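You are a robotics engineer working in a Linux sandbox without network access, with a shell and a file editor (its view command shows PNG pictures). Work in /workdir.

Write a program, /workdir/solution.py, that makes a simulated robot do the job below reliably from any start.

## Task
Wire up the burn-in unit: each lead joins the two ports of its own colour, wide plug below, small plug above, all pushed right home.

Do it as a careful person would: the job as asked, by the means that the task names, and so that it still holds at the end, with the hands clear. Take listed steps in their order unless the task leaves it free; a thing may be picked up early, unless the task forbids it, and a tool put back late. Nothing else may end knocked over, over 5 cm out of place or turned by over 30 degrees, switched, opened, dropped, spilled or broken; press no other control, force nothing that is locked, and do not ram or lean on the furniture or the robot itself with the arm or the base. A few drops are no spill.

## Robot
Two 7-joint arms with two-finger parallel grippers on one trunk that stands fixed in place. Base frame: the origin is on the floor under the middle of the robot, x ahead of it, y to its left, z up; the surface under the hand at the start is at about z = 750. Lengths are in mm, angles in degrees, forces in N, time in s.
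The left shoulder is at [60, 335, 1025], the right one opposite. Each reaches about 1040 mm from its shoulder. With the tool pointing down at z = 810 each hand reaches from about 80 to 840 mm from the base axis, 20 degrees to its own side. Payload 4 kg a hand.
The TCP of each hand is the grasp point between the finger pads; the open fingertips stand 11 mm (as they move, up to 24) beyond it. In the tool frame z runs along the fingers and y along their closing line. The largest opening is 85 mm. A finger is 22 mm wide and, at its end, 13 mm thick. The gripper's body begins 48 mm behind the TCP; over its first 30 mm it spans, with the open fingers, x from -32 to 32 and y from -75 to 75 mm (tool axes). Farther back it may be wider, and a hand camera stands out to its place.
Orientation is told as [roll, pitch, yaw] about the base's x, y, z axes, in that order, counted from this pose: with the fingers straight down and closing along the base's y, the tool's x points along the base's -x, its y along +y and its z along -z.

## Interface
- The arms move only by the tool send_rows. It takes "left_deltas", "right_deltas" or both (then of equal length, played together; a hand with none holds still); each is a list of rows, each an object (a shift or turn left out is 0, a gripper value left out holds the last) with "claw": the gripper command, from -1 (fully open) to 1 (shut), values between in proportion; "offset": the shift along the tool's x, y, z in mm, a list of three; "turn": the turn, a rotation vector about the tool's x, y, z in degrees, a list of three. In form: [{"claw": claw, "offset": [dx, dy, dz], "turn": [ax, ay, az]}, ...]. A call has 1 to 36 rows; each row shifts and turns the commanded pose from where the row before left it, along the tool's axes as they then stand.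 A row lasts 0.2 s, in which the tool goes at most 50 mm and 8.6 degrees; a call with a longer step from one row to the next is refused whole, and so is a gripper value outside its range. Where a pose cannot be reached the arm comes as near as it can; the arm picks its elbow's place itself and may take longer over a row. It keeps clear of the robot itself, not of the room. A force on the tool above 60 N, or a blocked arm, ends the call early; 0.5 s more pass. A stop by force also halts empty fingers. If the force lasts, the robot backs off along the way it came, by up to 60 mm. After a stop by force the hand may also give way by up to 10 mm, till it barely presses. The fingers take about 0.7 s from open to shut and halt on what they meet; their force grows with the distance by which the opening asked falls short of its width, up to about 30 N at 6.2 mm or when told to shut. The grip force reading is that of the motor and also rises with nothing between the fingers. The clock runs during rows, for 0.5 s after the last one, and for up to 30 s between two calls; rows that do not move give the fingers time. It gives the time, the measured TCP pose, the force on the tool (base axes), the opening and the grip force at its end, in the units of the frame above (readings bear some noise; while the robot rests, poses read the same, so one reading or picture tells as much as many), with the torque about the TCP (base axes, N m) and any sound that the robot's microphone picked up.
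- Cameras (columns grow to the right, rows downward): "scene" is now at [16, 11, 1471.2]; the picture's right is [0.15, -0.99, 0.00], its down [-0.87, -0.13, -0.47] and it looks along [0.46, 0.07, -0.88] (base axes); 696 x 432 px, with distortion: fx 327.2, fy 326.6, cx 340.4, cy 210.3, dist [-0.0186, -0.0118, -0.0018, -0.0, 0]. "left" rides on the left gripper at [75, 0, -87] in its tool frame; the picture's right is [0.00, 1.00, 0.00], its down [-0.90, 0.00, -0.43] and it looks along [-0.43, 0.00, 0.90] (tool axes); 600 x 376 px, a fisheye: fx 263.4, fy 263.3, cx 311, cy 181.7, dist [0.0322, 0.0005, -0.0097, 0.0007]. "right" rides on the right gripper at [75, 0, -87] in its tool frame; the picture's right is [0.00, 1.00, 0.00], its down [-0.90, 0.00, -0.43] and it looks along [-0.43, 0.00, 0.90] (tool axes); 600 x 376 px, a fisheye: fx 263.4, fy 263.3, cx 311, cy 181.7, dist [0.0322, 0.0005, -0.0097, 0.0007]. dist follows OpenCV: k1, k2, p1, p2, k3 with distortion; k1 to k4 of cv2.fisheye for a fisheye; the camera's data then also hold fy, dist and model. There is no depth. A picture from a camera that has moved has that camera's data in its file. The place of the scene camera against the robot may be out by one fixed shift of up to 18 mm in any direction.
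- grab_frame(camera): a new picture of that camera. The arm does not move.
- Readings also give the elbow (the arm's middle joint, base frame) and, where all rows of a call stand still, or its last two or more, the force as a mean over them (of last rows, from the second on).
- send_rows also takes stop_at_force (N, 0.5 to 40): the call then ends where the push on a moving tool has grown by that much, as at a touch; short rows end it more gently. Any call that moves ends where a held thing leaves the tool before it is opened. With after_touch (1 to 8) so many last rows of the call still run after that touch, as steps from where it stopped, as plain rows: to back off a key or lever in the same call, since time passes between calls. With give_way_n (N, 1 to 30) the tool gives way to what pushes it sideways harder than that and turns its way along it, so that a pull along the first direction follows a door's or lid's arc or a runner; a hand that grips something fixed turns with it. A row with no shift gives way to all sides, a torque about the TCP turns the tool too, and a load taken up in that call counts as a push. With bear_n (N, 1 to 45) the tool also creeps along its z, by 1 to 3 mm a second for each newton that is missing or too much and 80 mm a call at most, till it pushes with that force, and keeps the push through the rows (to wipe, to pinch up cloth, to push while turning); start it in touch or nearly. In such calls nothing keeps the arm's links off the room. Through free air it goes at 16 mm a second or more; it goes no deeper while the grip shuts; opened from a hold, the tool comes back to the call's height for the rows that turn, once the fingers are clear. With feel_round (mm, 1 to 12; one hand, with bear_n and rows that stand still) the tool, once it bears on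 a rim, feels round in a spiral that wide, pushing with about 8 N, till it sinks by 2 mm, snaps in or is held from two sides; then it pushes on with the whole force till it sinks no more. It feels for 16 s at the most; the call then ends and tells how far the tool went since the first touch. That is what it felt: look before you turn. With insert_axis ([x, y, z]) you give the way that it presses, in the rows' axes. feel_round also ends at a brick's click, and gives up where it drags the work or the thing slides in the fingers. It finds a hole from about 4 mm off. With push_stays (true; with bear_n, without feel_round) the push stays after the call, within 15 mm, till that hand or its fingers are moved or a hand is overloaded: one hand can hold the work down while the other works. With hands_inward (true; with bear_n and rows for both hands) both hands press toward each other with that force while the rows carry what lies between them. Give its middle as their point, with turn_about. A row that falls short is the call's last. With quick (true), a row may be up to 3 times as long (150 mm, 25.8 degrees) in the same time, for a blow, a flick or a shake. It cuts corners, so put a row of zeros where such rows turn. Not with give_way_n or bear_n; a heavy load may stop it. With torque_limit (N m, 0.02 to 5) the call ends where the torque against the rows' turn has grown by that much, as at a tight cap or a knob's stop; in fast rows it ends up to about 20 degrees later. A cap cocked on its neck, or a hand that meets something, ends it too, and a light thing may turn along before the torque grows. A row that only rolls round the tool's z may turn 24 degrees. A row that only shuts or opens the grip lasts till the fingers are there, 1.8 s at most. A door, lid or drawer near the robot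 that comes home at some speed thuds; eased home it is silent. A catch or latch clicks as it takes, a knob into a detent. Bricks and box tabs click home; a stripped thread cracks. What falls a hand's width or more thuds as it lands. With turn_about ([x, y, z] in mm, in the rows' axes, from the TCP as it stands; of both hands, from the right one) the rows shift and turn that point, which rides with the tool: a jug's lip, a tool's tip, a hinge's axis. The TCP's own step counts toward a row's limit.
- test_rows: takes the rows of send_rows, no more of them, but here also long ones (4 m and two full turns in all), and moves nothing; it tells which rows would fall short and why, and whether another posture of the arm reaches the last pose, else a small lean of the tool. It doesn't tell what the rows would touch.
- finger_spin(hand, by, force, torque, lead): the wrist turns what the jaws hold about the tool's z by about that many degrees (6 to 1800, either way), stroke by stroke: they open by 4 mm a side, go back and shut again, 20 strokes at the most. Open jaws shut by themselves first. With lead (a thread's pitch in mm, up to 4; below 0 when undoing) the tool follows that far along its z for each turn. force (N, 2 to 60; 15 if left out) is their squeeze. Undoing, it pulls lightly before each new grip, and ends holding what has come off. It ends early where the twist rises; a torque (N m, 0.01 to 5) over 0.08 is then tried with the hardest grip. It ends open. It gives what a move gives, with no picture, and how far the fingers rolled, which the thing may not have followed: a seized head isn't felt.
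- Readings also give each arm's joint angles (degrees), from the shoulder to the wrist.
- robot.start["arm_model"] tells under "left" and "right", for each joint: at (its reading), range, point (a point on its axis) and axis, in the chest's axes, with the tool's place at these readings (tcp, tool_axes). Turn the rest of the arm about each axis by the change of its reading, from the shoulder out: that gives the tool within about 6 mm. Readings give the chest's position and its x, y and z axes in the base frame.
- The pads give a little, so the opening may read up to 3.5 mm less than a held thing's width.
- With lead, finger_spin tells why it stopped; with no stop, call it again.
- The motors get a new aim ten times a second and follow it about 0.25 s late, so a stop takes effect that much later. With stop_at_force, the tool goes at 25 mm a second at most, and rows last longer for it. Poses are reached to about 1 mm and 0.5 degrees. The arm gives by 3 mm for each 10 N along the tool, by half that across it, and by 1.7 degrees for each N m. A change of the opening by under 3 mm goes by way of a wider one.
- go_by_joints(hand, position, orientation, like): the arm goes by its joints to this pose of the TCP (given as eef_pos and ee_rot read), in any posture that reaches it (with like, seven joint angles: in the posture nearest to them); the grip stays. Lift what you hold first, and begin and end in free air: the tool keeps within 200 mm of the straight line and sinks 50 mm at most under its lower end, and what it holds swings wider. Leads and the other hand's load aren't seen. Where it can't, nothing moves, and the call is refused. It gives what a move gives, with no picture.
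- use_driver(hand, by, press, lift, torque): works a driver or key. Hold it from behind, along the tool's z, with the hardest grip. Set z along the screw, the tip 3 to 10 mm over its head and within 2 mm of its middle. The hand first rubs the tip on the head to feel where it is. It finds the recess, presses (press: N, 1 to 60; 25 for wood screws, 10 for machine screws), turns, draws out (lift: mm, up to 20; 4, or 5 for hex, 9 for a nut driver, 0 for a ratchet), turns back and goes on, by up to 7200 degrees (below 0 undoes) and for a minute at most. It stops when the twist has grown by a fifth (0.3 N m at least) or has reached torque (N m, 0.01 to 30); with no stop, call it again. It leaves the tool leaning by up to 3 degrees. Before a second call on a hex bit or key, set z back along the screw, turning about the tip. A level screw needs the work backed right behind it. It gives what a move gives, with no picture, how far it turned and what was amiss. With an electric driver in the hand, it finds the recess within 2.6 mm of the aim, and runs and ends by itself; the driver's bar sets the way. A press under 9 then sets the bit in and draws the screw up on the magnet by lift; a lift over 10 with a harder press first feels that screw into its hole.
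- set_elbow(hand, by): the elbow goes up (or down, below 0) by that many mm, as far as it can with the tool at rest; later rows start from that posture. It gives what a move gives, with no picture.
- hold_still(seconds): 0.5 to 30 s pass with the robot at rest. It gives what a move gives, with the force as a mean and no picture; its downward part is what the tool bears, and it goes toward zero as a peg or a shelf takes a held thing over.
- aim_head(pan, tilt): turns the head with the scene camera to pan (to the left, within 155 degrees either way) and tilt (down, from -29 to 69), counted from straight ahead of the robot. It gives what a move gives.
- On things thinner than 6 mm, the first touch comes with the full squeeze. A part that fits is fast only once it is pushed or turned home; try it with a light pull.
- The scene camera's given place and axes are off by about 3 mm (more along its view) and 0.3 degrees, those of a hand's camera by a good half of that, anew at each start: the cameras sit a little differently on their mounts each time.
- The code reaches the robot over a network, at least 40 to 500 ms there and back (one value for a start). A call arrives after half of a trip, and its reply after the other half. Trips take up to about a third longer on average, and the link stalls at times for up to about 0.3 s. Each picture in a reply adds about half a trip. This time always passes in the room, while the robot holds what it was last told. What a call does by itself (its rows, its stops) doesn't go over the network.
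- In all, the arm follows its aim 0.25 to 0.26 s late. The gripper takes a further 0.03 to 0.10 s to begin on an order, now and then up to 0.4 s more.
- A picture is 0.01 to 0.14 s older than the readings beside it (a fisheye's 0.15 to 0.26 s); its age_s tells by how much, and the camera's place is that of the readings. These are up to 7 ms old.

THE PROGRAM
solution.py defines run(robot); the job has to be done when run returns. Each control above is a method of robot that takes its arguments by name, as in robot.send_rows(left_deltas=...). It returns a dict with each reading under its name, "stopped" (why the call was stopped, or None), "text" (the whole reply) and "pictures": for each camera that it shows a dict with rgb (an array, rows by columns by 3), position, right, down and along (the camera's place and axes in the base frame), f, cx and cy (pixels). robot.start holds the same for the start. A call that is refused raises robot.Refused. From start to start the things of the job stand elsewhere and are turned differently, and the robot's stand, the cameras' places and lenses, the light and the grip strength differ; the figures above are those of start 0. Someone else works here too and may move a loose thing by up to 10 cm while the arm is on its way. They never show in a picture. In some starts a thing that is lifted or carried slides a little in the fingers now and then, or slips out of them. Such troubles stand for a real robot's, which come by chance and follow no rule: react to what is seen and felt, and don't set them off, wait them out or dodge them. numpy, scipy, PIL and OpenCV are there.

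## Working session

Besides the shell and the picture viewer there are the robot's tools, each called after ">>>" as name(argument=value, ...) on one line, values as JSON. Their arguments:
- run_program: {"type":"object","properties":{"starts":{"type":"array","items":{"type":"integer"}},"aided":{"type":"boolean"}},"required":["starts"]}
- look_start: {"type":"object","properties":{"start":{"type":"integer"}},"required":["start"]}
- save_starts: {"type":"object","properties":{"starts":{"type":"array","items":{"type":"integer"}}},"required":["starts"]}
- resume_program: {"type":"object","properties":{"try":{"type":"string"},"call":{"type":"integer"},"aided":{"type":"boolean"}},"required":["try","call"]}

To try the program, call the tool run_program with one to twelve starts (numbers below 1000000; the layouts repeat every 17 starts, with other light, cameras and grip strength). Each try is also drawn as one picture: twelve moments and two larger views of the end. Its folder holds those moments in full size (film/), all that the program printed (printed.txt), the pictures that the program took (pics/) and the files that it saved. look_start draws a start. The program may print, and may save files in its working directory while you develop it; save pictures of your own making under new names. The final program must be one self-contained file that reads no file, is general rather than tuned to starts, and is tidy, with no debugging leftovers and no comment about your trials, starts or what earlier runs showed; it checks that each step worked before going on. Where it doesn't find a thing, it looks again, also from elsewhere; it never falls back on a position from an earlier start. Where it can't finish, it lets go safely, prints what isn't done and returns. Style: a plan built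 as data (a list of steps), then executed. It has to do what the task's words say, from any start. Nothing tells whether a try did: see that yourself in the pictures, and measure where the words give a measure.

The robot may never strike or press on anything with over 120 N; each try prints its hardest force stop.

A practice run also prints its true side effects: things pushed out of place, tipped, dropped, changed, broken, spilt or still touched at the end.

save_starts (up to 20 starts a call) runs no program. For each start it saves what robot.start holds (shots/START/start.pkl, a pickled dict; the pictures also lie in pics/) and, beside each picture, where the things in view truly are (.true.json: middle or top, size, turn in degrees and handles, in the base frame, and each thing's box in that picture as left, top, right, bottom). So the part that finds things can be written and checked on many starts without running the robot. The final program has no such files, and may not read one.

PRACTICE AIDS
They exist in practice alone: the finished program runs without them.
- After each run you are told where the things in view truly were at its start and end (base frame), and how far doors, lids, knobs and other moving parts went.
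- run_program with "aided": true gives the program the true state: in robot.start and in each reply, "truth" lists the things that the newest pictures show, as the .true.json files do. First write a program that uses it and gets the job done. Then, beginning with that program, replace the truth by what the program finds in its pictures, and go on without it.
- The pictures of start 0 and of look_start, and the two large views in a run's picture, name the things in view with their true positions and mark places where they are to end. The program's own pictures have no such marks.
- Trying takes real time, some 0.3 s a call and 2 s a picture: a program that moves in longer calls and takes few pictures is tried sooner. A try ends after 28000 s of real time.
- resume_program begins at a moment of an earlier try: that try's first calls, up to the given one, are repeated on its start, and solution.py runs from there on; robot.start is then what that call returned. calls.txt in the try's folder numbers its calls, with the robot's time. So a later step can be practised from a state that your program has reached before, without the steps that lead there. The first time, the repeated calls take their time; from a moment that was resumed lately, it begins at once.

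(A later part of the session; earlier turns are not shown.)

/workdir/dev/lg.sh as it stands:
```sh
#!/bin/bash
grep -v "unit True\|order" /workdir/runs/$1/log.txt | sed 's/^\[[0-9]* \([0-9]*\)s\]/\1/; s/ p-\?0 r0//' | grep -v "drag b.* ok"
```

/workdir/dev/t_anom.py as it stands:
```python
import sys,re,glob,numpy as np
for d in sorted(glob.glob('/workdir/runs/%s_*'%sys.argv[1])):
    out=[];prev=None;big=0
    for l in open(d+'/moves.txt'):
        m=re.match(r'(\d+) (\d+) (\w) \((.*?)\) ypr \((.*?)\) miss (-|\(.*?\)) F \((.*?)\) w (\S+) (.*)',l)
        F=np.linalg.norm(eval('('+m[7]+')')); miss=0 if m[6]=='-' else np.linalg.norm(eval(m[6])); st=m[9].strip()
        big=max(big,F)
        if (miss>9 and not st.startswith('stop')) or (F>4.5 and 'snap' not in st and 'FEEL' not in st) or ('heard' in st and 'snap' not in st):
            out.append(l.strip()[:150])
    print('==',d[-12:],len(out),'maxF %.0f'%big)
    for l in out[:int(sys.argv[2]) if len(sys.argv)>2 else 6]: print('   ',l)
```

```bash
cd /workdir; for s in 100 101 102 104 105 106 107 108 109 110 111 116; do echo "== $s"; dev/lg.sh 034_start$s | grep -E "FORCED|SHAKE|UNPLUG|NOT FOUND|PRESS|SNAG|FAIL|heard|left the|FEEL|HANDOVER|Broken" | cut -c1-130; done; python3 dev/t_anom.py 034 4
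```

```text
== 100
569 FORCED purple
646     SHAKE OUT purple True
834     ! l ['heard: pop']  (-41,-176,52) (1,-0,-0)
900     UNPLUG purple wide True back in w16.0
973     FEEL (578.5,-249.2,860.0)  w 7.1 (-9,1,2) unstopped
976     PUSH FAILED roll -20 w 7.1
976     PUSH FAILED roll 20 w 7.1
1577 FORCED black
1655     SHAKE OUT black True
== 101
647 FORCED purple
749     SHAKE OUT purple True
828     ! r []  the held thing left the tool; the commanded pose is now the (-120,115,60) (-0,0,-0)
828     SNAG (-120,115,60) (-0,0,-0) w0.2
1663 FORCED black
1748     SHAKE OUT black True
2019     SNAG (-60,165,181) (3,0,-3) w15.9
2098     SNAG (-79,167,187) (3,0,-2) w16.1
2191     ! r ['heard: pop']  (-79,167,192) (1,-0,-1)
2578     PRESS AGAIN yellow small inf False w0.3
2750 ex35 yel s (-175,256,9) y136 p3 r-90 | l HANDOVER b-14 c0.6 ok w6.6
== 102
251 ex5 red w (-143,266,4) y-2 | l drag b132 z3 c0.5 FAIL w0.0
568 FORCED purple
639     SHAKE OUT purple True
832     FEEL (529.0,-148.2,864.6)  w 12.9 (-8,-0,1) unstopped
837     PUSH FAILED roll -20 w 12.9
856     FEEL (517.6,-153.5,881.1)  w 12.6 (-0,0,-0) unstopped
859     PUSH FAILED roll 20 w 12.6
954     FEEL (525.7,-154.5,857.0)  w 6.9 (-8,0,0) unstopped
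957     PUSH FAILED roll -20 w 6.9
957     PUSH FAILED roll 20 w 6.9
1628     FEEL (531.3,264.3,865.7) heard: snap w 12.5 (-9,0,0) 
1652 FORCED black
1736     SHAKE OUT black True
1870     FEEL (475.8,189.1,801.3) heard: snap w 17.6 (-10,-2,0) 
2440     FEEL (470.7,260.7,798.6)  w 17.4 (-9,0,-0) 
2446     PUSH FAILED roll 20 w 17.4
2464     FEEL (468.6,271.0,798.4)  w 16.0 (-9,0,0) 
2470     PUSH FAILED roll -20 w 16.0
== 104
274 ex5 red s (-65,286,5) y28 p1 r5 | l drag b130 c1.0 FAIL w0.1
758 FORCED purple
857     SHAKE OUT purple True
1637 FORCED black
1715     SHAKE OUT black True
== 105
280 ex6 bla w (-52,267,4) y-33 | l drag b116 c0.1 FAIL w-1.0
451 ex11 bla w (-52,267,4) y-32 | l drag b140 c0.4 FAIL w-1.0
628 ex14 bla w (-52,267,4) y-32 | l drag b124 c0.0 FAIL w-1.0
632 FORCED purple
725     SHAKE OUT purple True
1465 FORCED black
1539     SHAKE OUT black True
== 106
295 ex7 bla s (-132,175,3) y22 | l drag b138 c0.0 FAIL w0.4
519 FORCED purple
613     SHAKE OUT purple True
921     FEEL (629.1,-94.6,802.8)  w 15.9 (-8,-1,1) 
927     PUSH FAILED roll 0 w 15.9
1585 FORCED black
1634     ! l ['heard: thud']  (-101,270,413) (0,-1,-0)
1668     SHAKE OUT black True
1988 ex35 bla w (-188,-178,9) y-44 p-2 r-88 | r HANDOVER b-14 c0.2 ok w7.9
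2163     FEEL (626.7,184.3,806.0) heard: snap w 16.1 (-9,1,0) 
== 107
261 ex4 yel s (-285,-100,38) y-160 p-16 r87 sc0.51 | r drag b4 z31 c0.0 FAIL w0.0
606 FORCED purple
697     SHAKE OUT purple True
1410     FEEL (581.7,214.2,863.2) heard: snap w 12.5 (-9,0,0) 
1434 FORCED black
1514     SHAKE OUT black True
== 108
186 ex3 yel s (-48,-66,5) y13 p1 r6 | r drag b50 c0.1 FAIL w-1.0
709 FORCED purple
816     SHAKE OUT purple True
1639 FORCED black
1726     SHAKE OUT black True
== 109
445 FORCED purple
475 ex0 pur w (-168,-140,2) y-20 sc0.00 | r LIFT b84 c1.5 >(-75,240) h-110 C4.3 FAIL w-1.0
475     SHAKE OUT purple True
603     FEEL (478.9,-133.9,810.0)  w 16.1 (-8,-0,0) unstopped
609     PUSH FAILED roll 0 w 16.1
885     FEEL (471.1,-128.7,807.2)  w 16.7 (-9,2,1) 
891     PUSH FAILED roll -20 w 16.7
908     FEEL (465.6,-138.4,810.0)  w 16.0 (-8,0,0) unstopped
914     PUSH FAILED roll 20 w 16.0
1011 NOT FOUND purple wide
1213 ex20 pur w (-219,-70,13) y155 p16 r83 | r HANDOVER b-14 z3 c0.5 ok w7.7
1613     FEEL (533.6,5.1,863.7) heard: snap w 12.3 (-10,1,1) 
1804 FORCED black
1884     SHAKE OUT black True
2216     FEEL (533.0,144.9,864.7) heard: snap w 12.3 (-9,1,1) 
== 110
608 FORCED purple
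692     SHAKE OUT purple True
813 NOT FOUND purple wide
1021 NOT FOUND purple wide
1517     FEEL (533.6,-45.5,863.1)  w 12.7 (-9,-1,-1) 
1520     PUSH FAILED roll 0 w 12.7
1804 FORCED black
1878     SHAKE OUT black True
== 111
630 FORCED purple
714     SHAKE OUT purple True
1556 FORCED black
1641     SHAKE OUT black True
1786     FEEL (578.0,45.4,804.8) heard: snap w 16.0 (-10,-0,1) 
1974     FEEL (571.1,183.9,803.1)  w 16.0 (-8,1,-1) unstopped
1980     PUSH FAILED roll 0 w 16.0
2328     FEEL (572.8,116.0,804.7)  w 16.2 (-8,-0,1) unstopped
2335     PUSH FAILED roll 0 w 16.2
== 116
359 ex7 bla s (-179,88,6) y4 p0 r5 | r drag b138 z64 c0.0 FAIL w0.1
714 FORCED purple
798     SHAKE OUT purple True
1130     SNAG (-242,-82,25) (-0,0,1) w1.6
1347     SNAG (-75,-62,86) (3,1,-3) w1.7
1442 ex24 ora s (-69,-51,30) y-158 p11 r89 | l HANDOVER b-14 z22 c1.3 ok w2.0
1527 ex25 ora s (-98,-101,11) y-108 p6 r-83 | r STRETCH b9 z4 c0.8 >(-75,270) h100 C1.5 FAIL w0.5
1574 ex26 ora s (-74,-49,20) y-174 p19 r89 | l HANDOVER b-14 z9 c1.0 FAIL w0.2
1713 ex28 ora s (-72,-49,6) y179 p6 r80 | l HANDOVER b-14 z4 c1.0 FAIL w0.2
1789     SNAG (-78,-51,80) (2,1,-2) w2.0
1930     ! l ['heard: pop']  (-76,-38,28) (1,1,5)
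1936 ex33 ora s (-89,-80,9) y74 p-0 r71 | l HANDOVER b-14 sl30 c0.8 FAIL w-1.0
1989     UNPLUG orange wide True left out w0.3
2270 NOT FOUND blue wide
2505 ex0 yel w (-108,-174,2) y-80 sc0.00 | r LIFT b84 c0.7 >(-105,-315) h110 C3.3 FAIL w0.0
2505     SHAKE OUT yellow True
2609 ex43 yel w (-117,-173,4) y-101 | r lay b4 sl36 c3.0 >(-210,-180) h60 C3.1 FAIL w-1.0
2840 FORCED black
2922     SHAKE OUT black True
3136     FEEL (473.7,-4.3,803.7) heard: snap w 16.0 (-9,-1,0) 
== 034_start100 2 maxF 9
    489 834 l (498.9,-185.3,801.7) ypr (-0.1,-0.2,0.1) miss (0.4,-0.5,-0.3) F (0.6,-0.5,-0.2) w 16.0  heard: pop
    529 973 r (578.5,-249.2,860.0) ypr (-2.9,8.0,-16.7) miss - F (-9.2,1.1,1.6) w 7.1
== 034_start101 3 maxF 4
    735 1742 l (346.5,-366.3,779.4) ypr (-89.7,-6.7,3.2) miss (1.6,3.4,-9.1) F (0.7,-0.7,0.6) w 2.8
    740 1750 l (343.7,-361.9,921.8) ypr (-89.7,-7.0,3.2) miss (-0.5,1.3,-38.2) F (0.0,0.5,0.1) w 13.8
    927 2191 r (460.9,107.5,941.7) ypr (-29.0,-0.9,3.2) miss - F (0.6,-0.3,-1.2) w 15.9  heard: pop
== 034_start102 10 maxF 11
    436 832 l (529.0,-148.2,864.6) ypr (-0.9,1.0,-16.6) miss - F (-7.5,-0.3,0.9) w 12.9
    440 840 l (512.7,-156.1,887.8) ypr (0.4,-0.4,13.1) miss (-5.6,6.4,24.8) F (-0.1,0.2,0.1) w 12.9
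    441 841 l (512.1,-156.2,885.6) ypr (0.3,-0.9,13.6) miss (-6.2,6.3,22.6) F (0.9,0.1,-0.2) w 12.9
    442 842 l (511.4,-156.0,883.5) ypr (0.3,-0.9,14.1) miss (-6.9,6.5,20.5) F (-0.3,0.4,-0.2) w 12.9
== 034_start104 1 maxF 5
    519 999 r (517.7,-344.5,887.0) ypr (-78.3,0.0,0.1) miss (10.8,2.3,-4.0) F (0.2,-0.2,0.0) w 12.4
== 034_start105 2 maxF 5
    87 145 r (292.0,-105.0,777.1) ypr (1.5,0.0,-0.1) miss (0.1,0.7,0.6) F (0.5,-0.5,4.8) w 2.1
    505 864 r (508.3,203.5,954.3) ypr (0.3,-0.2,0.3) miss (-32.5,-28.1,69.3) F (-0.5,0.7,-0.3) w 85.2
== 034_start106 4 maxF 9
    476 921 r (629.1,-94.6,802.8) ypr (0.0,0.5,0.3) miss - F (-8.4,-1.4,0.8) w 15.9 stopped in row 2 (right hand): it sank and bears again, or i
    730 1514 l (464.6,-261.8,885.3) ypr (0.0,-0.3,-0.2) miss (-1.0,11.9,0.3) F (-0.1,-0.1,0.6) w 85.0
    780 1634 l (538.5,210.5,1163.3) ypr (-24.5,0.3,0.0) miss - F (0.5,-0.6,-0.3) w 2.5  heard: thud
    1123 2457 l (675.2,-17.0,924.7) ypr (0.2,-0.3,-0.2) miss (-30.1,7.2,14.7) F (-0.2,-0.2,0.6) w 85.1
== 034_start107 4 maxF 9
    104 175 r (372.7,23.0,776.1) ypr (-35.7,-0.1,-0.1) miss (-0.5,0.2,1.7) F (0.1,-1.7,4.3) w 10.2
    105 176 r (372.6,22.9,776.1) ypr (-35.7,-0.1,-0.2) miss (-0.6,0.1,1.7) F (-0.4,-1.0,4.9) w 10.2
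    106 177 r (372.0,23.1,775.7) ypr (-35.7,-0.1,-0.3) miss (-1.2,0.3,1.3) F (-0.9,-1.2,4.7) w 0.7
    260 407 r (314.0,-15.9,777.8) ypr (-3.9,0.1,-0.3) miss (0.3,-0.4,1.2) F (-0.4,-1.0,5.0) w 1.3
== 034_start108 0 maxF 4
== 034_start109 4 maxF 10
    105 174 r (267.4,-160.0,776.1) ypr (20.3,-0.2,-0.1) miss (0.4,-0.7,1.1) F (0.7,-1.5,5.0) w 2.6
    328 603 r (478.9,-133.9,810.0) ypr (0.3,0.3,0.0) miss - F (-7.9,-0.0,0.3) w 16.1
    439 885 r (471.1,-128.7,807.2) ypr (-2.4,9.1,-15.7) miss - F (-9.4,1.6,0.7) w 16.7 stopped in row 2 (right hand): it sank and bears again, or i
    446 908 r (465.6,-138.4,810.0) ypr (0.2,0.6,23.1) miss - F (-7.6,0.0,0.2) w 16.0
== 034_start110 4 maxF 9
    289 427 r (409.5,325.5,946.6) ypr (90.5,-7.2,-3.9) miss (-2.8,-1.6,-13.4) F (0.0,-0.5,0.2) w 13.8
    828 1517 l (533.6,-45.5,863.1) ypr (0.0,2.0,0.2) miss - F (-8.9,-0.6,-0.9) w 12.7 stopped in row 2 (left hand): it sank and bears again, or is
    978 1879 l (402.7,-337.9,921.9) ypr (-70.1,-8.2,1.2) miss (0.3,1.7,-38.1) F (-0.6,0.2,-0.2) w 13.5
    1195 2310 r (322.1,304.2,980.2) ypr (0.0,0.0,0.1) miss (-1.5,-9.8,0.2) F (-0.4,-0.7,-0.7) w 85.3
== 034_start111 4 maxF 10
    423 862 r (502.4,-423.2,887.7) ypr (-87.6,-0.3,-0.3) miss (18.4,4.3,-3.3) F (0.5,0.7,-0.4) w 12.3
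    649 1476 l (424.3,-286.6,884.0) ypr (-0.3,0.0,-0.1) miss (0.3,17.7,-1.0) F (-0.9,-0.5,-0.7) w 85.2
    822 1974 l (571.1,183.9,803.1) ypr (-0.5,2.9,2.2) miss - F (-7.7,0.8,-0.7) w 16.0
    939 2328 l (572.8,116.0,804.7) ypr (-0.8,2.8,-0.8) miss - F (-7.8,-0.0,0.9) w 16.2
== 034_start116 4 maxF 9
    658 1348 l (412.4,-173.9,835.4) ypr (52.8,-0.1,0.1) miss (0.9,0.8,-0.5) F (4.3,2.4,-4.2) w 1.7
    963 1930 l (413.6,-149.0,777.9) ypr (73.6,0.1,-0.5) miss (0.3,-0.2,2.9) F (1.1,1.0,4.7) w 13.1  heard: pop
    964 1932 l (407.3,-176.5,777.4) ypr (73.8,0.1,-0.3) miss (2.5,1.1,2.4) F (0.6,3.3,4.4) w 13.1
    965 1933 l (407.3,-176.5,777.4) ypr (73.8,0.1,-0.3) miss (2.5,1.1,2.4) F (1.0,2.7,4.3) w 13.1
```

```bash
cd /workdir; for s in 100 101 102 104 105 106 107 108 109 110 111 116; do echo "== $s $(grep seats runs/034_start$s/log.txt | sed 's/.*seats//' | tr -d '\n' | sed 's/[()]/ /g; s/  */ /g')"; done
```

```text
== 100  pur-w 0.5 gre-w 0.8 ora-s -0.2 pur-s 0.5 ora-w 0.2 blu-w 0.5 blu-s 0.2 gre-s -0.5 bla-w 0.0 yel-w 0.2 whi-s -0.8 bla-s -0.5 whi-w 0.0 red-w 0.0 red-s 0.0 yel-s -0.2 
== 101  pur-w 0.0 gre-w -0.2 ora-s 0.0 pur-s 0.5 ora-w 0.0 blu-w 0.8 blu-s 0.2 gre-s -0.2 bla-w -0.2 yel-w 0.8 whi-s -1.5 bla-s 0.0 whi-w 0.5 red-w 0.0 red-s 0.2 yel-s inf whi-w 0.0 red-w -0.2 red-s 0.0 yel-s inf pur-w 0.0 gre-w 0.0 ora-s 0.0 pur-s 0.5 ora-w 0.0 blu-w 0.5 blu-s 0.5 gre-s 0.0 bla-w -0.2 yel-w 0.8 whi-s -1.0 bla-s 0.0 whi-w 0.2 red-w -0.2 red-s 0.2 yel-s -1.2 
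== 102  pur-w 0.5 gre-w 0.5 ora-s 0.8 pur-s 0.5 ora-w 1.0 blu-w 1.0 blu-s 0.8 gre-s 0.5 bla-w 0.0 yel-w 1.0 whi-s -1.0 bla-s 0.5 whi-w -0.5 red-w 0.0 red-s -0.5 yel-s -0.8 
== 104  pur-w 0.8 gre-w 0.2 ora-s -1.2 pur-s 0.5 ora-w 0.0 blu-w -0.2 blu-s -0.2 gre-s 0.0 bla-w 0.8 yel-w 1.0 whi-s -1.0 bla-s 0.2 whi-w -0.5 red-w 0.2 red-s -0.5 yel-s -1.2 
== 105  pur-w 0.0 gre-w 0.2 ora-s 0.2 pur-s 0.2 ora-w 0.5 blu-w 0.8 blu-s 1.0 gre-s 0.5 bla-w 0.5 yel-w 0.5 whi-s -1.2 bla-s -0.2 whi-w 0.0 red-w 0.0 red-s 0.5 yel-s -1.2 
== 106  pur-w 0.5 gre-w 0.0 ora-s 0.0 pur-s 0.0 ora-w 0.2 blu-w 0.0 blu-s 0.0 gre-s -0.2 bla-w -0.2 yel-w 0.2 whi-s -0.8 bla-s 0.5 whi-w 0.2 red-w 0.2 red-s 0.0 yel-s 0.0 
== 107  pur-w 0.5 gre-w 0.5 ora-s 0.2 pur-s 0.0 ora-w -0.2 blu-w -0.2 blu-s -0.2 gre-s -0.2 bla-w 0.5 yel-w 0.5 whi-s -0.8 bla-s 0.2 whi-w -0.2 red-w 0.2 red-s -0.2 yel-s -1.2 
== 108  pur-w 0.2 gre-w 0.0 ora-s 0.2 pur-s 0.2 ora-w 0.2 blu-w 0.0 blu-s 0.2 gre-s 0.2 bla-w 0.5 yel-w 0.5 whi-s -1.2 bla-s 0.2 whi-w 0.2 red-w 0.2 red-s 0.0 yel-s -1.5 
== 109  pur-w -0.8 gre-w -0.5 ora-s -0.2 pur-s -1.0 ora-w 1.0 blu-w 0.8 blu-s 1.0 gre-s 1.0 bla-w 0.5 yel-w 0.2 whi-s -0.8 bla-s -0.2 whi-w 0.2 red-w 0.5 red-s 0.2 yel-s -0.5 
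== 110  pur-w 0.2 gre-w -0.5 ora-s -0.2 pur-s 0.5 ora-w 0.0 blu-w 0.2 blu-s 0.2 gre-s 0.5 bla-w 0.5 yel-w 0.5 whi-s -0.5 bla-s -0.2 whi-w 0.2 red-w 0.0 red-s 0.5 yel-s -0.8 
== 111  pur-w -0.2 gre-w 0.2 ora-s 0.2 pur-s 0.2 ora-w 0.0 blu-w 0.2 blu-s 0.5 gre-s 0.5 bla-w -0.2 yel-w -0.2 whi-s -1.5 bla-s -0.8 whi-w 0.2 red-w 0.2 red-s 0.2 yel-s -0.8 
== 116  pur-w 0.5 gre-w 0.0 ora-s 0.2 pur-s 0.2 ora-w 0.2 blu-w 0.0 blu-s 0.2 gre-s 0.2 bla-w 1.2 yel-w 0.5 whi-s -0.8 bla-s 0.0 whi-w -0.5 red-w -0.2 red-s -0.2 yel-s -1.5 
```

```bash
cd /workdir; grep -n "ex6 \|ex11 \|ex14 " runs/034_start105/log.txt | cut -c1-150; awk '$2>=268 && $2<=284' runs/034_start105/moves.txt | cut -c1-150; echo; awk '$2>=176 && $2<=190' runs/034_start108/moves.txt | cut -c1-150; echo; dev/lg.sh 034_start101 | sed -n '/^1748/,/^2600/p' | cut -c1-150; dev/lg.sh 034_start109 | sed -n '/^445/,/^1300/p' | cut -c1-150
```

```text
9:[184 280s] ex6 bla w (-52,267,4) y-33 p0 r0 | l drag b116 c0.1 FAIL w-1.0
15:[311 451s] ex11 bla w (-52,267,4) y-32 p0 r0 | l drag b140 c0.4 FAIL w-1.0
19:[407 628s] ex14 bla w (-52,267,4) y-32 p0 r0 | l drag b124 c0.0 FAIL w-1.0
176 271 l (426.0,362.5,885.7) ypr (4.1,-0.1,0.1) miss (-2.5,-0.6,0.7) F (-0.1,-0.0,-0.6) w 9.9  
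177 272 l (426.3,364.1,795.8) ypr (4.5,0.1,0.0) miss (-2.2,1.0,-0.6) F (-0.1,0.1,-0.2) w 9.9  
178 273 l (427.6,363.6,785.7) ypr (4.1,0.0,0.0) miss (-0.9,0.5,-0.7) F (0.0,-0.6,0.1) w 9.9  
179 274 l (428.5,363.9,786.9) ypr (4.2,0.0,0.0) miss (-0.0,0.8,0.5) F (0.1,-0.6,0.4) w 9.9  
180 275 l (428.5,363.8,786.8) ypr (4.2,0.0,0.0) miss (-0.0,0.7,0.4) F (0.4,-0.4,-0.9) w 9.9  
181 276 l (429.2,364.1,780.8) ypr (4.2,0.0,0.1) miss (0.7,1.0,6.4) F (-0.8,0.3,1.1) w 9.9 stopped in row 5 (left hand): the force on the tool changed 
182 277 l (429.2,364.1,780.8) ypr (4.2,0.0,0.0) miss (0.0,0.0,0.0) F (-0.1,0.3,0.6) w 9.9  
183 278 l (429.2,364.8,805.7) ypr (4.6,0.0,0.1) miss (0.0,0.7,-0.1) F (0.4,-0.9,0.2) w 9.9  
184 280 l (430.7,364.7,884.7) ypr (4.6,-0.1,0.1) miss (1.5,0.2,-0.3) F (-0.4,0.4,1.2) w 9.9  
185 282 l (452.7,273.2,976.2) ypr (0.1,0.1,-0.1) miss (-1.9,-1.4,1.2) F (-0.0,-0.1,0.3) w 85.3  
187 284 l (488.9,262.0,936.0) ypr (0.2,0.1,-0.1) miss (-2.7,0.4,1.0) F (0.6,-0.1,-0.3) w 85.3  

85 176 r (444.0,-32.5,884.5) ypr (3.9,0.2,-0.2) miss (0.1,0.9,-0.5) F (0.4,0.0,-0.5) w 16.1  
86 178 r (442.6,-34.4,794.7) ypr (3.9,-0.2,0.2) miss (-1.3,-1.0,-1.7) F (0.9,-0.3,0.2) w 16.1  
87 179 r (443.6,-33.9,786.0) ypr (3.8,-0.3,0.2) miss (-0.3,-0.5,-0.4) F (-0.5,-0.7,0.6) w 16.1  
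88 181 r (445.0,-33.4,778.7) ypr (3.9,0.0,-0.2) miss (1.1,0.0,4.3) F (0.4,0.2,0.4) w 16.1 stopped in row 4 (right hand): the force on the tool changed
89 182 r (444.2,-33.6,778.8) ypr (3.8,-0.1,-0.2) miss (-0.8,-0.2,0.1) F (-0.1,0.3,0.5) w 16.1  
90 184 r (445.5,-33.5,803.5) ypr (3.8,-0.1,-0.2) miss (0.9,-0.1,-0.2) F (0.1,-0.4,0.2) w 16.1  
91 186 r (445.0,-33.7,885.1) ypr (3.8,-0.1,-0.1) miss (-0.0,-0.2,0.1) F (0.6,-0.5,0.2) w 16.1  
92 188 r (404.2,-33.7,975.7) ypr (0.2,0.1,0.1) miss (-0.5,1.1,0.7) F (-0.6,-0.0,0.8) w 85.3  

1748     SHAKE OUT black True
1829 ex25 bla w (-196,-337,4) y-93 | r lay b4 c0.0 >(-210,-135) h60 C0.0 ok w16.1
1925 ex26 bla s (-189,-164,3) y-88 | r plug b4 c0.0 ok w12.4
2011 ex27 whi w (-49,161,4) y-18 | l lay b4 sl18 c0.8 >(-210,15) h60 C0.8 ok w15.9
2019     ! l []    (-60,165,181) (3,0,-3)
2019     SNAG (-60,165,181) (3,0,-3) w15.9
2090 ex28 whi w (-71,162,4) y-23 | l lay b4 c0.4 >(-210,30) h60 C0.4 ok w16.1
2098     ! l []    (-79,167,187) (3,0,-2)
2098     SNAG (-79,167,187) (3,0,-2) w16.1
2183 ex29 whi w (-71,162,4) y-29 | r lay b4 sl36 c0.9 >(-195,15) h70 C0.9 ok w15.9
2191     ! r ['heard: pop']  (-79,167,192) (1,-0,-1)
2278 ex30 whi s (-190,-3,5) y-99 p5 r-1 | r plug b4 c0.0 ok w12.5
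2373 ex31 red w (-173,349,4) y2 | r lay b9 c0.2 >(-225,-45) h70 C0.3 ok w16.1
2490 ex32 red s (-206,-27,3) y-103 | l plug b4 c0.3 ok w13.0
2537 seats pur-w(0.0) gre-w(-0.2) ora-s(0.0) pur-s(0.5)
2542 seats ora-w(0.0) blu-w(0.8) blu-s(0.2) gre-s(-0.2)
2559 seats bla-w(-0.2) yel-w(0.8) whi-s(-1.5) bla-s(0.0)
2565 seats whi-w(0.5) red-w(0.0) red-s(0.2) yel-s(inf)
2578     PRESS AGAIN yellow small inf False w0.3
2582 seats whi-w(0.0) red-w(-0.2) red-s(0.0) yel-s(inf)
2619 ex33 yel s (-40,118,8) y-9 p-2 r83 sc0.62 NO MOVE 0 1.7
2650 ex33 yel s (-40,118,8) y-9 p-2 r83 sc0.62 | r STRETCH b66 c0.4 >(-210,285) h130 C1.5 ok w2.5
2708 ex34 yel s (-179,255,7) y138 p7 r-3 | l plug b4 c0.3 ok w7.0
2750 ex35 yel s (-175,256,9) y136 p3 r-90 | l HANDOVER b-14 c0.6 ok w6.6
2811 seats pur-w(0.0) gre-w(0.0) ora-s(0.0) pur-s(0.5)
2815 seats ora-w(0.0) blu-w(0.5) blu-s(0.5) gre-s(0.0)
2833 seats bla-w(-0.2) yel-w(0.8) whi-s(-1.0) bla-s(0.0)
2838 seats whi-w(0.2) red-w(-0.2) red-s(0.2) yel-s(-1.2)
445 FORCED purple
471     ! r []    (-250,-139,29) (0,-1,3)
475 ex0 pur w (-168,-140,2) y-20 sc0.00 | r LIFT b84 c1.5 >(-75,240) h-110 C4.3 FAIL w-1.0
475     SHAKE OUT purple True
526 ex9 pur w (-165,-133,4) y5 | r lay b4 sl30 c2.4 >(-225,-75) h-60 C2.8 ok w16.1
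586     ! r []    (-10,-176,52) (-1,0,-0)
586     push (14.8,-0.6,-1.4)  w 16.1 (-1,0,-0) 
603     FEEL (478.9,-133.9,810.0)  w 16.1 (-8,-0,0) unstopped
609     PUSH FAILED roll 0 w 16.1
621     ! r []    (-168,-134,32) (-0,-1,1)
682 ex11 pur w (-177,-140,11) y26 p15 r-5 | r LIFT b28 z15 c0.0 >(-75,240) h-110 C2.4 ok w1.6
810 ex15 pur w (-208,-127,8) y-85 p18 r17 | r lay b4 z6 c0.2 >(-225,-75) h-60 C0.9 ok w17.0
868     ! r []    (-22,-167,52) (-1,-1,0)
868     push (3.8,0.6,-0.1)  w 16.9 (-1,-1,0) 
885     ! r []  it sank and bears again, or is held from two sides; the com (-18,-168,57) (-9,2,1)
885     FEEL (471.1,-128.7,807.2)  w 16.7 (-9,2,1) 
891     PUSH FAILED roll -20 w 16.7
900     ! r []    (-24,-182,52) (-1,1,0)
900     push (1.9,0.4,-0.8)  w 16.7 (-1,1,0) 
908     FEEL (465.6,-138.4,810.0)  w 16.0 (-8,0,0) unstopped
914     PUSH FAILED roll 20 w 16.0
927     ! r []    (-206,-130,31) (0,-1,3)
969 ex16 purple (-207,-132,5) nothing
1011 NOT FOUND purple wide
1040 ex18 pur s (-235,-5,3) y146 | r lay b4 z4 c0.4 >(-210,-315) h60 C1.9 ok w12.7
1120 ex19 pur w (-196,-300,10) y-90 p18 r-88 NO MOVE 4 1.7
1160 ex19 pur w (-196,-300,10) y-90 p18 r-88 | l STRETCH b28 z14 c0.0 >(-225,-60) h140 C1.6 ok w1.1
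1213 ex20 pur w (-219,-70,13) y155 p16 r83 | r HANDOVER b-14 z3 c0.5 ok w7.7
1315 ex21 ora w (-47,103,4) y-6 | l lay b4 c0.0 >(-75,255) h-90 C0.0 ok w16.1
1401 ex22 ora s (-93,271,5) y90 p2 r6 | l plug b4 c0.0 ok w12.5
1480 ex23 blu w (-164,-168,4) y-7 | r lay b4 c0.0 >(-225,-285) h70 C0.1 ok w16.0
1578 ex24 blu s (-235,-302,3) y-110 | l plug b4 c0.3 ok w12.3
1607     ! l []    (36,-36,113) (-4,-0,-1)
1607     push (2.6,-0.9,-0.4)  w 12.3 (-4,-0,-1) 
1613     FEEL (533.6,5.1,863.7) heard: snap w 12.3 (-10,1,1) 
1668 ex25 yel w (-84,-33,6) y-29 p1 r-1 | l lay b9 sl-42 c1.4 >(-90,300) h-80 C1.4 ok w16.1
1759 ex26 yel s (-106,298,5) y103 p1 r5 | l plug b4 c0.3 ok w12.2
1804 FORCED black
1826     ! l []    (-197,214,27) (0,0,2)
1827     ! l []    (-198,214,27) (0,0,4)
1828 ex0 bla w (-154,216,2) y0 sc0.00 | l LIFT b44 c0.0 >(-75,285) h-100 C2.3 ok w2.2
1884     SHAKE OUT black True
1944 ex27 bla w (-100,214,4) y61 | r lay b4 z4 c0.7 >(-210,-120) h60 C0.7 ok w16.2
2032 ex28 bla s (-204,-112,3) y-105 | r plug b4 c0.3 ok w12.4
2107 ex29 whi w (-139,135,4) y79 | l lay b9 sl-18 z4 c1.4 >(-195,0) h60 C1.4 ok w15.9
2188 ex30 whi s (-218,-9,3) y-123 | l plug b4 c0.3 ok w12.3
2210     ! l []    (35,104,113) (-3,-0,0)
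2210     push (1.1,-1.4,-0.4)  w 12.3 (-3,-0,0) 
2216     FEEL (533.0,144.9,864.7) heard: snap w 12.3 (-9,1,1) 
2270 ex32 red s (-163,293,3) y-6 | l lay b4 c0.0 >(-195,45) h60 C1.0 ok w12.5
2356 ex33 red w (-228,51,6) y-117 p2 r-4 | l plug b4 c0.3 ok w16.2
2399 seats pur-w(-0.8) gre-w(-0.5) ora-s(-0.2) pur-s(-1.0)
2403 seats ora-w(1.0) blu-w(0.8) blu-s(1.0) gre-s(1.0)
2418 seats bla-w(0.5) yel-w(0.2) whi-s(-0.8) bla-s(-0.2)
2421 seats whi-w(0.2) red-w(0.5) red-s(0.2) yel-s(-0.5)
```

```bash
cd /workdir; cat dev/p1_head.py dev/p2_cal.py
```

```text
"""Wire up the burn-in unit: every lead into the two ports of its colour.

The head camera finds the unit, and the hand cameras measure it and read its labels.
The plan is a list of steps. The leads are first drawn apart into lanes. Then each
in turn is lifted clear of the others by one plug, laid out, and plugged in at both
ends; a plug that has come to stand on edge passes from one hand to the other to be
turned flat. A plug counts as in when it is heard to snap, and at the end every port
is looked at, and what is loose or missing is put right.
Lengths are in mm, angles in degrees and forces in N, in the base frame.
"""
from collections import Counter
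from dataclasses import dataclass, field
from functools import cached_property
from itertools import product

import cv2
import numpy as np
from scipy.ndimage import map_coordinates, maximum_filter, median_filter
from scipy.optimize import least_squares, linear_sum_assignment
from scipy.spatial.transform import Rotation
from scipy.special import expit

TABLE_Z = 750.0
MAT = np.array([72.0, 157.0, 138.0])
COLOURS = {
    "red": (182, 58, 55), "orange": (232, 133, 50), "yellow": (238, 215, 60),
    "green": (85, 185, 88), "blue": (78, 118, 210), "purple": (150, 92, 195),
    "white": (228, 228, 224), "black": (52, 53, 55),
}
HUES = {  # middle, half range, least saturation
    "red": (358, 14, 0.42), "orange": (26, 12, 0.5), "yellow": (54, 14, 0.5),
    "green": (118, 22, 0.38), "blue": (222, 18, 0.42), "purple": (277, 25, 0.33),
}
NAMES = list(COLOURS)
BARE, OTHER = 8, 9

# The unit, in its own frame: x into it, y to the left, z up from the table.
PORT_Y = 245.0 - 70.0 * np.arange(8)
PORT_XZ = {"wide": (0.0, 32.0), "small": (55.0, 92.0)}
LABEL_HALF = (21.0, 15.0)
UNIT_HALF_WIDTH = 292.0
UNIT_TIERS = ((0.0, 58.0), (55.0, 118.0))
AREA_X, AREA_Y = (-282.0, 100.0), (-418.0, 400.0)  # the part of the bench that the leads lie on
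PORTS = np.array([[x, y, z] for x, z in PORT_XZ.values() for y in PORT_Y])

# The plugs, as length, width and height.
BODY = {"wide": np.array([24.0, 16.0, 8.0]), "small": np.array([21.0, 12.3, 6.5])}
SHELL = {"wide": np.array([9.0, 12.0, 4.5]), "small": np.array([7.0, 8.3, 2.5])}
RELIEF_LENGTH = 10.0
CABLE, CABLE_LENGTH = 3.2, 355.0  # its thickness, and its length from body to body

TOOL_DOWN = np.diag([-1.0, 1.0, -1.0])
UP = np.array([0.0, 0.0, 1.0])


# ---------------------------------------------------------------- geometry

def turn(yaw=0.0, pitch=0.0, roll=0.0):
    return Rotation.from_euler("xyz", [roll, pitch, yaw], degrees=True).as_matrix()


def tool_pose(yaw=0.0, pitch=0.0, roll=0.0):
    return turn(yaw, pitch, roll) @ TOOL_DOWN


def wrap(angle):
    return (angle + 180.0) % 360.0 - 180.0


def heading(vector):
    return float(np.degrees(np.arctan2(vector[1], vector[0])))


def tool_yaw(axes):
    return heading(-axes[:, 0])


def at_height(point, height):
    return np.array([point[0], point[1], TABLE_Z + height])


def grid(*axes):
    return np.stack(np.meshgrid(*axes, indexing="ij"), -1)


class View:
    """A picture with its camera; the fix corrects how the camera sits on its mount."""

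    def __init__(self, picture, fix=np.zeros(6)):
        self.picture = picture
        self.rgb = picture["rgb"]
        axes = np.stack([picture["right"], picture["down"], picture["along"]], 1)
        self.centre = picture["position"] + axes @ fix[:3]
        self.axes = axes @ Rotation.from_rotvec(fix[3:], degrees=True).as_matrix()

    def project(self, points):
        x, y, z = np.moveaxis((points - self.centre) @ self.axes, -1, 0)
        lens, k = self.picture, self.picture["dist"]
        if lens["model"] == "fisheye":
            r = np.maximum(np.hypot(x, y), 1e-9)
            t = np.arctan2(r, z)
            t2 = t * t
            scale = t * (1 + t2 * (k[0] + t2 * (k[1] + t2 * (k[2] + t2 * k[3])))) / r
            a, b = x * scale, y * scale
        else:
            x, y = x / np.maximum(z, 1.0), y / np.maximum(z, 1.0)
            r2 = np.minimum(x * x + y * y, 3.0)
            scale = 1 + r2 * (k[0] + r2 * (k[1] + r2 * k[4]))
            a = x * scale + 2 * k[2] * x * y + k[3] * (r2 + 2 * x * x)
            b = y * scale + k[2] * (r2 + 2 * y * y) + 2 * k[3] * x * y
        return np.stack([lens["f"] * a + lens["cx"], lens["fy"] * b + lens["cy"]], -1)

    def sample(self, image, points, outside=0.0):
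        """The values of an image where the points show in this view."""
        uv = self.project(points).astype(np.float32)
        flat = uv.reshape(-1, 2)
        padded = np.resize(flat, (-(-len(flat) // 1000), 1000, 2))
        values = cv2.remap(image.astype(np.float32), padded, None, cv2.INTER_LINEAR,
                           borderMode=cv2.BORDER_CONSTANT, borderValue=(outside,) * 4)
        return values.reshape(-1, *image.shape[2:])[:len(flat)].reshape(uv.shape[:-1] + image.shape[2:])

    @cached_property
    def balanced(self):
        """The picture with its light and colour cast taken out by way of the mat."""
        image = self.rgb.astype(np.float32)
        hue, saturation, value = cv2.split(cv2.cvtColor(image / 255, cv2.COLOR_RGB2HSV))
        mat = (np.abs(hue - 168) < 20) & (saturation > 0.35) & (value > 0.2)
        if mat.sum() < 500:
            return image
        gain = MAT / np.median(image[mat], 0)
        return image * (gain[1] * (gain / gain[1]) ** [0.6, 1.0, 1.0]).astype(np.float32)

    @cached_property
    def classes(self):
        """For each pixel the index of its lead colour, or BARE for the mat, or OTHER."""
        smooth = cv2.GaussianBlur(self.balanced, (0, 0), 0.5)
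        hue, saturation, value = cv2.split(cv2.cvtColor(smooth / 255, cv2.COLOR_RGB2HSV))
        classes = np.full(hue.shape, OTHER, np.uint8)
        classes[(np.abs(hue - 167) < 19) & (saturation > 0.36)] = BARE
        classes[(saturation < 0.22) & (value > 0.58)] = NAMES.index("white")
        classes[(saturation < 0.36) & (value < 0.36)] = NAMES.index("black")
        for name, (middle, half, least) in HUES.items():
            classes[(np.abs(wrap(hue - middle)) < half) & (saturation > least) & (value > 0.18)] = NAMES.index(name)
        return classes

    @cached_property
    def ink(self):
        """How each pixel differs from the background around it."""
        smooth = cv2.GaussianBlur(self.balanced, (0, 0), 0.6)
        return smooth - cv2.medianBlur(smooth.clip(0, 255).astype(np.uint8), 35)

    @cached_property
    def strands(self):
        """For each lead colour the share that it has in each pixel; this finds thin cables too."""
        rows, columns = np.nonzero((np.linalg.norm(self.ink, axis=2) > 14) & self.open_sight)
        ink = self.ink[rows, columns]
        behind = cv2.GaussianBlur(self.balanced, (0, 0), 0.6)[rows, columns] - ink
        shades = np.array([0.55, 0.7, 0.85, 1.0, 1.12], np.float32)[:, None]
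        full = (np.array(list(COLOURS.values()), np.float32)[:, None] * shades)[:, :, None] - behind
        share = ((full * ink).sum(-1) / ((full * full).sum(-1) + 1)).clip(0, 1)
        miss = np.linalg.norm(ink - share[..., None] * full, axis=-1) + 6 * np.abs(shades - 0.85)
        colour, shade = np.divmod(miss.reshape(-1, len(ink)).argmin(0), len(shades))
        strands = np.zeros((len(NAMES), *self.rgb.shape[:2]), np.float32)
        strands[colour, rows, columns] = share[colour, shade, np.arange(len(ink))]
        return strands

    @cached_property
    def open_sight(self):
        """The pixels that neither the lens's rim nor the open fingers cover."""
        rows, columns = np.indices(self.rgb.shape[:2])
        rows, columns = rows - self.picture["cy"], columns - self.picture["cx"]
        between = (np.abs(columns) < 72) & (rows < 130)
        return (np.hypot(rows, columns) < 270) & ((rows < 24) | between)


# ---------------------------------------------------------------- the unit

@dataclass
class Unit:
    origin: np.ndarray
    yaw: float
    slots: dict = field(default_factory=dict)

    def point(self, local):
        return self.origin + np.asarray(local, float) @ turn(self.yaw).T

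    def local(self, point):
        return (point - self.origin) @ turn(self.yaw)

    @property
    def inward(self):
        return turn(self.yaw)[:, 0]

    def port(self, colour, kind):
        x, z = PORT_XZ[kind]
        return self.point([x, PORT_Y[self.slots[colour, kind]], z])


def find_unit(view, near=None):
    """The pose at which two rows of eight labels stand out best from a plain face."""
    step, low = 2.0, np.array([150.0, -800.0])
    plane = grid(np.arange(low[0], 1000, step), np.arange(low[1], 800, step))
    maps = []
    for _, z in PORT_XZ.values():
        points = np.dstack([plane, np.full(plane.shape[:2], TABLE_Z + z)])
        colour = np.log(cv2.blur(view.sample(view.rgb, points), (7, 3)) + 25.0)
        maps.append(colour - 0.7 * colour.mean(-1, keepdims=True))

    def scores(poses):
        cos, sin = np.cos(np.radians(poses[:, 2])), np.sin(np.radians(poses[:, 2]))

        def colour_at(tier, x, y):
            at = np.stack([poses[:, 0] + cos * x - sin * y, poses[:, 1] + sin * x + cos * y])
            i, j = np.rint((at - low[:, None]) / step).astype(int)
            return maps[tier][i.clip(0, plane.shape[0] - 1), j.clip(0, plane.shape[1] - 1)]

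        total = np.zeros(len(poses))
        for k, (x, y, _) in enumerate(PORTS):
            left, right, face, beyond = (colour_at(k // 8, x, y + dy) for dy in (11, -11, 32, -36))
            contrast = np.minimum(np.linalg.norm(left - face, axis=1), np.linalg.norm(right - face, axis=1))
            total += np.minimum(contrast, 0.6) - 0.7 * (np.ptp(face, axis=1) + np.ptp(beyond, axis=1))
        return total / len(PORTS)

    if near is None:
        poses = grid(np.arange(350, 800, 6.0), np.arange(-300, 300, 8.0), np.arange(-30, 30.1, 1.5))
    else:
        poses = grid(np.arange(-27, 28, 3.0), np.arange(-28, 29, 4.0), np.arange(-2, 2.1))
        poses += [*near.origin[:2], near.yaw]
    poses = poses.reshape(-1, 3)
    best = poses[scores(poses).argmax()]
    poses = best + grid(np.arange(-8, 8.1), np.arange(-10, 10.1), np.arange(-2, 2.1, 0.25)).reshape(-1, 3)
    score = scores(poses)
    if score.max() < (0.12 if near is None else 0.03):
        return None
    x, y, yaw = poses[score > score.max() - 0.02].mean(0)
    return Unit(np.array([x, y, TABLE_Z]), yaw)


def find_label(view, unit, port, reach):
    """The pixel of a label's middle, found from its four edges, or None if it is hidden."""
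    step = 0.5
    ys = np.arange(-LABEL_HALF[0] - reach - 2, LABEL_HALF[0] + reach + 2.1, step)
    zs = np.arange(-LABEL_HALF[1] - reach - 2, LABEL_HALF[1] + reach + 2.1, step)
    points = unit.point(port + grid([0.0], ys, zs)[0])
    uv = view.project(points)
    size = np.linalg.norm(uv[0, 0] - uv[0, -1]) / np.ptp(zs), np.linalg.norm(uv[0, 0] - uv[-1, 0]) / np.ptp(ys)
    if min(size) < 0.45 or (np.abs(uv - [300, 188]) > [250, 186]).any():
        return None
    patch = cv2.GaussianBlur(view.sample(view.rgb, points), (0, 0), 1.0)
    half = [int(h / step) for h in LABEL_HALF]
    across = np.linalg.norm(cv2.blur(np.gradient(patch, axis=0), (2 * half[1] - 11, 1)), axis=2)
    upward = np.linalg.norm(cv2.blur(np.gradient(patch, axis=1), (1, 2 * half[0] - 11)), axis=2)
    i, j = slice(half[0], -half[0]), slice(half[1], -half[1])
    edges = np.stack([across[2 * half[0]:, j], across[:-2 * half[0], j],
                      upward[i, 2 * half[1]:], upward[i, :-2 * half[1]]])
    score = np.sqrt(edges).sum(0)
    a, b = np.unravel_index(score.argmax(), score.shape)
    if not (0 < a < score.shape[0] - 1 and 0 < b < score.shape[1] - 1):
        return None
    if edges[:, a, b].min() < max(2.0, 0.3 * edges[:, a, b].max()):
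        return None
    da = 0.5 * (score[a + 1, b] - score[a - 1, b]) / (2 * score[a, b] - score[a + 1, b] - score[a - 1, b])
    db = 0.5 * (score[a, b + 1] - score[a, b - 1]) / (2 * score[a, b] - score[a, b + 1] - score[a, b - 1])
    shift = [0.0, ys[a + half[0]] + da * step, zs[b + half[1]] + db * step]
    return view.project(unit.point(port + shift))


def measure_unit(albums, unit):
    """Fit the unit's place and each camera's seat on its mount to the labels; one album to a camera."""

    def unpack(x):
        return Unit(unit.origin + [x[0], x[1], 0.0], unit.yaw + x[2]), x[3:].reshape(-1, 6)

    def errors(x):
        moved, fixes = unpack(x)
        return np.concatenate([View(picture, fixes[k]).project(moved.point(ports)) - pixels
                               for k, picture, ports, pixels in sightings]).ravel()

    spread = np.array([20.0, 20.0, 3.0] + [2.0, 2.0, 4.0, 0.2, 0.2, 0.2] * len(albums))
    x = np.zeros(len(spread))
    for reach in (12.0, 5.0, 3.0):
        moved, fixes = unpack(x)
        sightings = []
        for k, album in enumerate(albums):
            for picture in album:
                found = [(port, find_label(View(picture, fixes[k]), moved, port, reach)) for port in PORTS]
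                found = [pair for pair in found if pair[1] is not None]
                if found:
                    sightings.append((k, picture, *map(np.array, zip(*found))))
            if sum(len(ports) for camera, _, ports, _ in sightings if camera == k) < 12:
                return None
        for scale in (reach / 2, 0.7):
            x = least_squares(lambda x: np.concatenate([errors(x), 0.5 * x / spread]), x,
                              loss="cauchy", f_scale=scale).x
    if (np.hypot(*errors(x).reshape(-1, 2).T) < 1.5).mean() < 0.7:
        return None
    return unpack(x)


def read_port_colours(views, unit):
    """Which port of each row has which colour, from each label's shade against the face beside it."""
    slots = {}
    spots = grid([0.0], [-16.0, -12.0, 12.0, 16.0], [-8.0, 0.0, 8.0]).reshape(-1, 3)
    face = grid([0.0], [-25.0, -27.0], [-8.0, 0.0, 8.0]).reshape(-1, 3)
    wanted = np.log(np.array(list(COLOURS.values())) / 155.0)
    for kind, ports in zip(PORT_XZ, PORTS.reshape(2, 8, 3)):
        cost = np.zeros((8, 8))
        for i, port in enumerate(ports):
            label, beside = unit.point(port + spots), unit.point(port + face)
            shades = [np.median(view.sample(view.rgb, label), 0) / (np.median(view.sample(view.rgb, beside), 0) + 1)
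                      for view in views if np.linalg.norm(view.centre - label[0]) < 320.0
                      and view.sample(view.open_sight, np.concatenate([label, beside])).min() > 0.9]
            if shades:
                cost[i] = np.linalg.norm(np.log(np.median(shades, 0) + 0.1) - wanted, axis=1)
        for i, j in zip(*linear_sum_assignment(cost)):
            slots[NAMES[j], kind] = int(i)
    return slots
```

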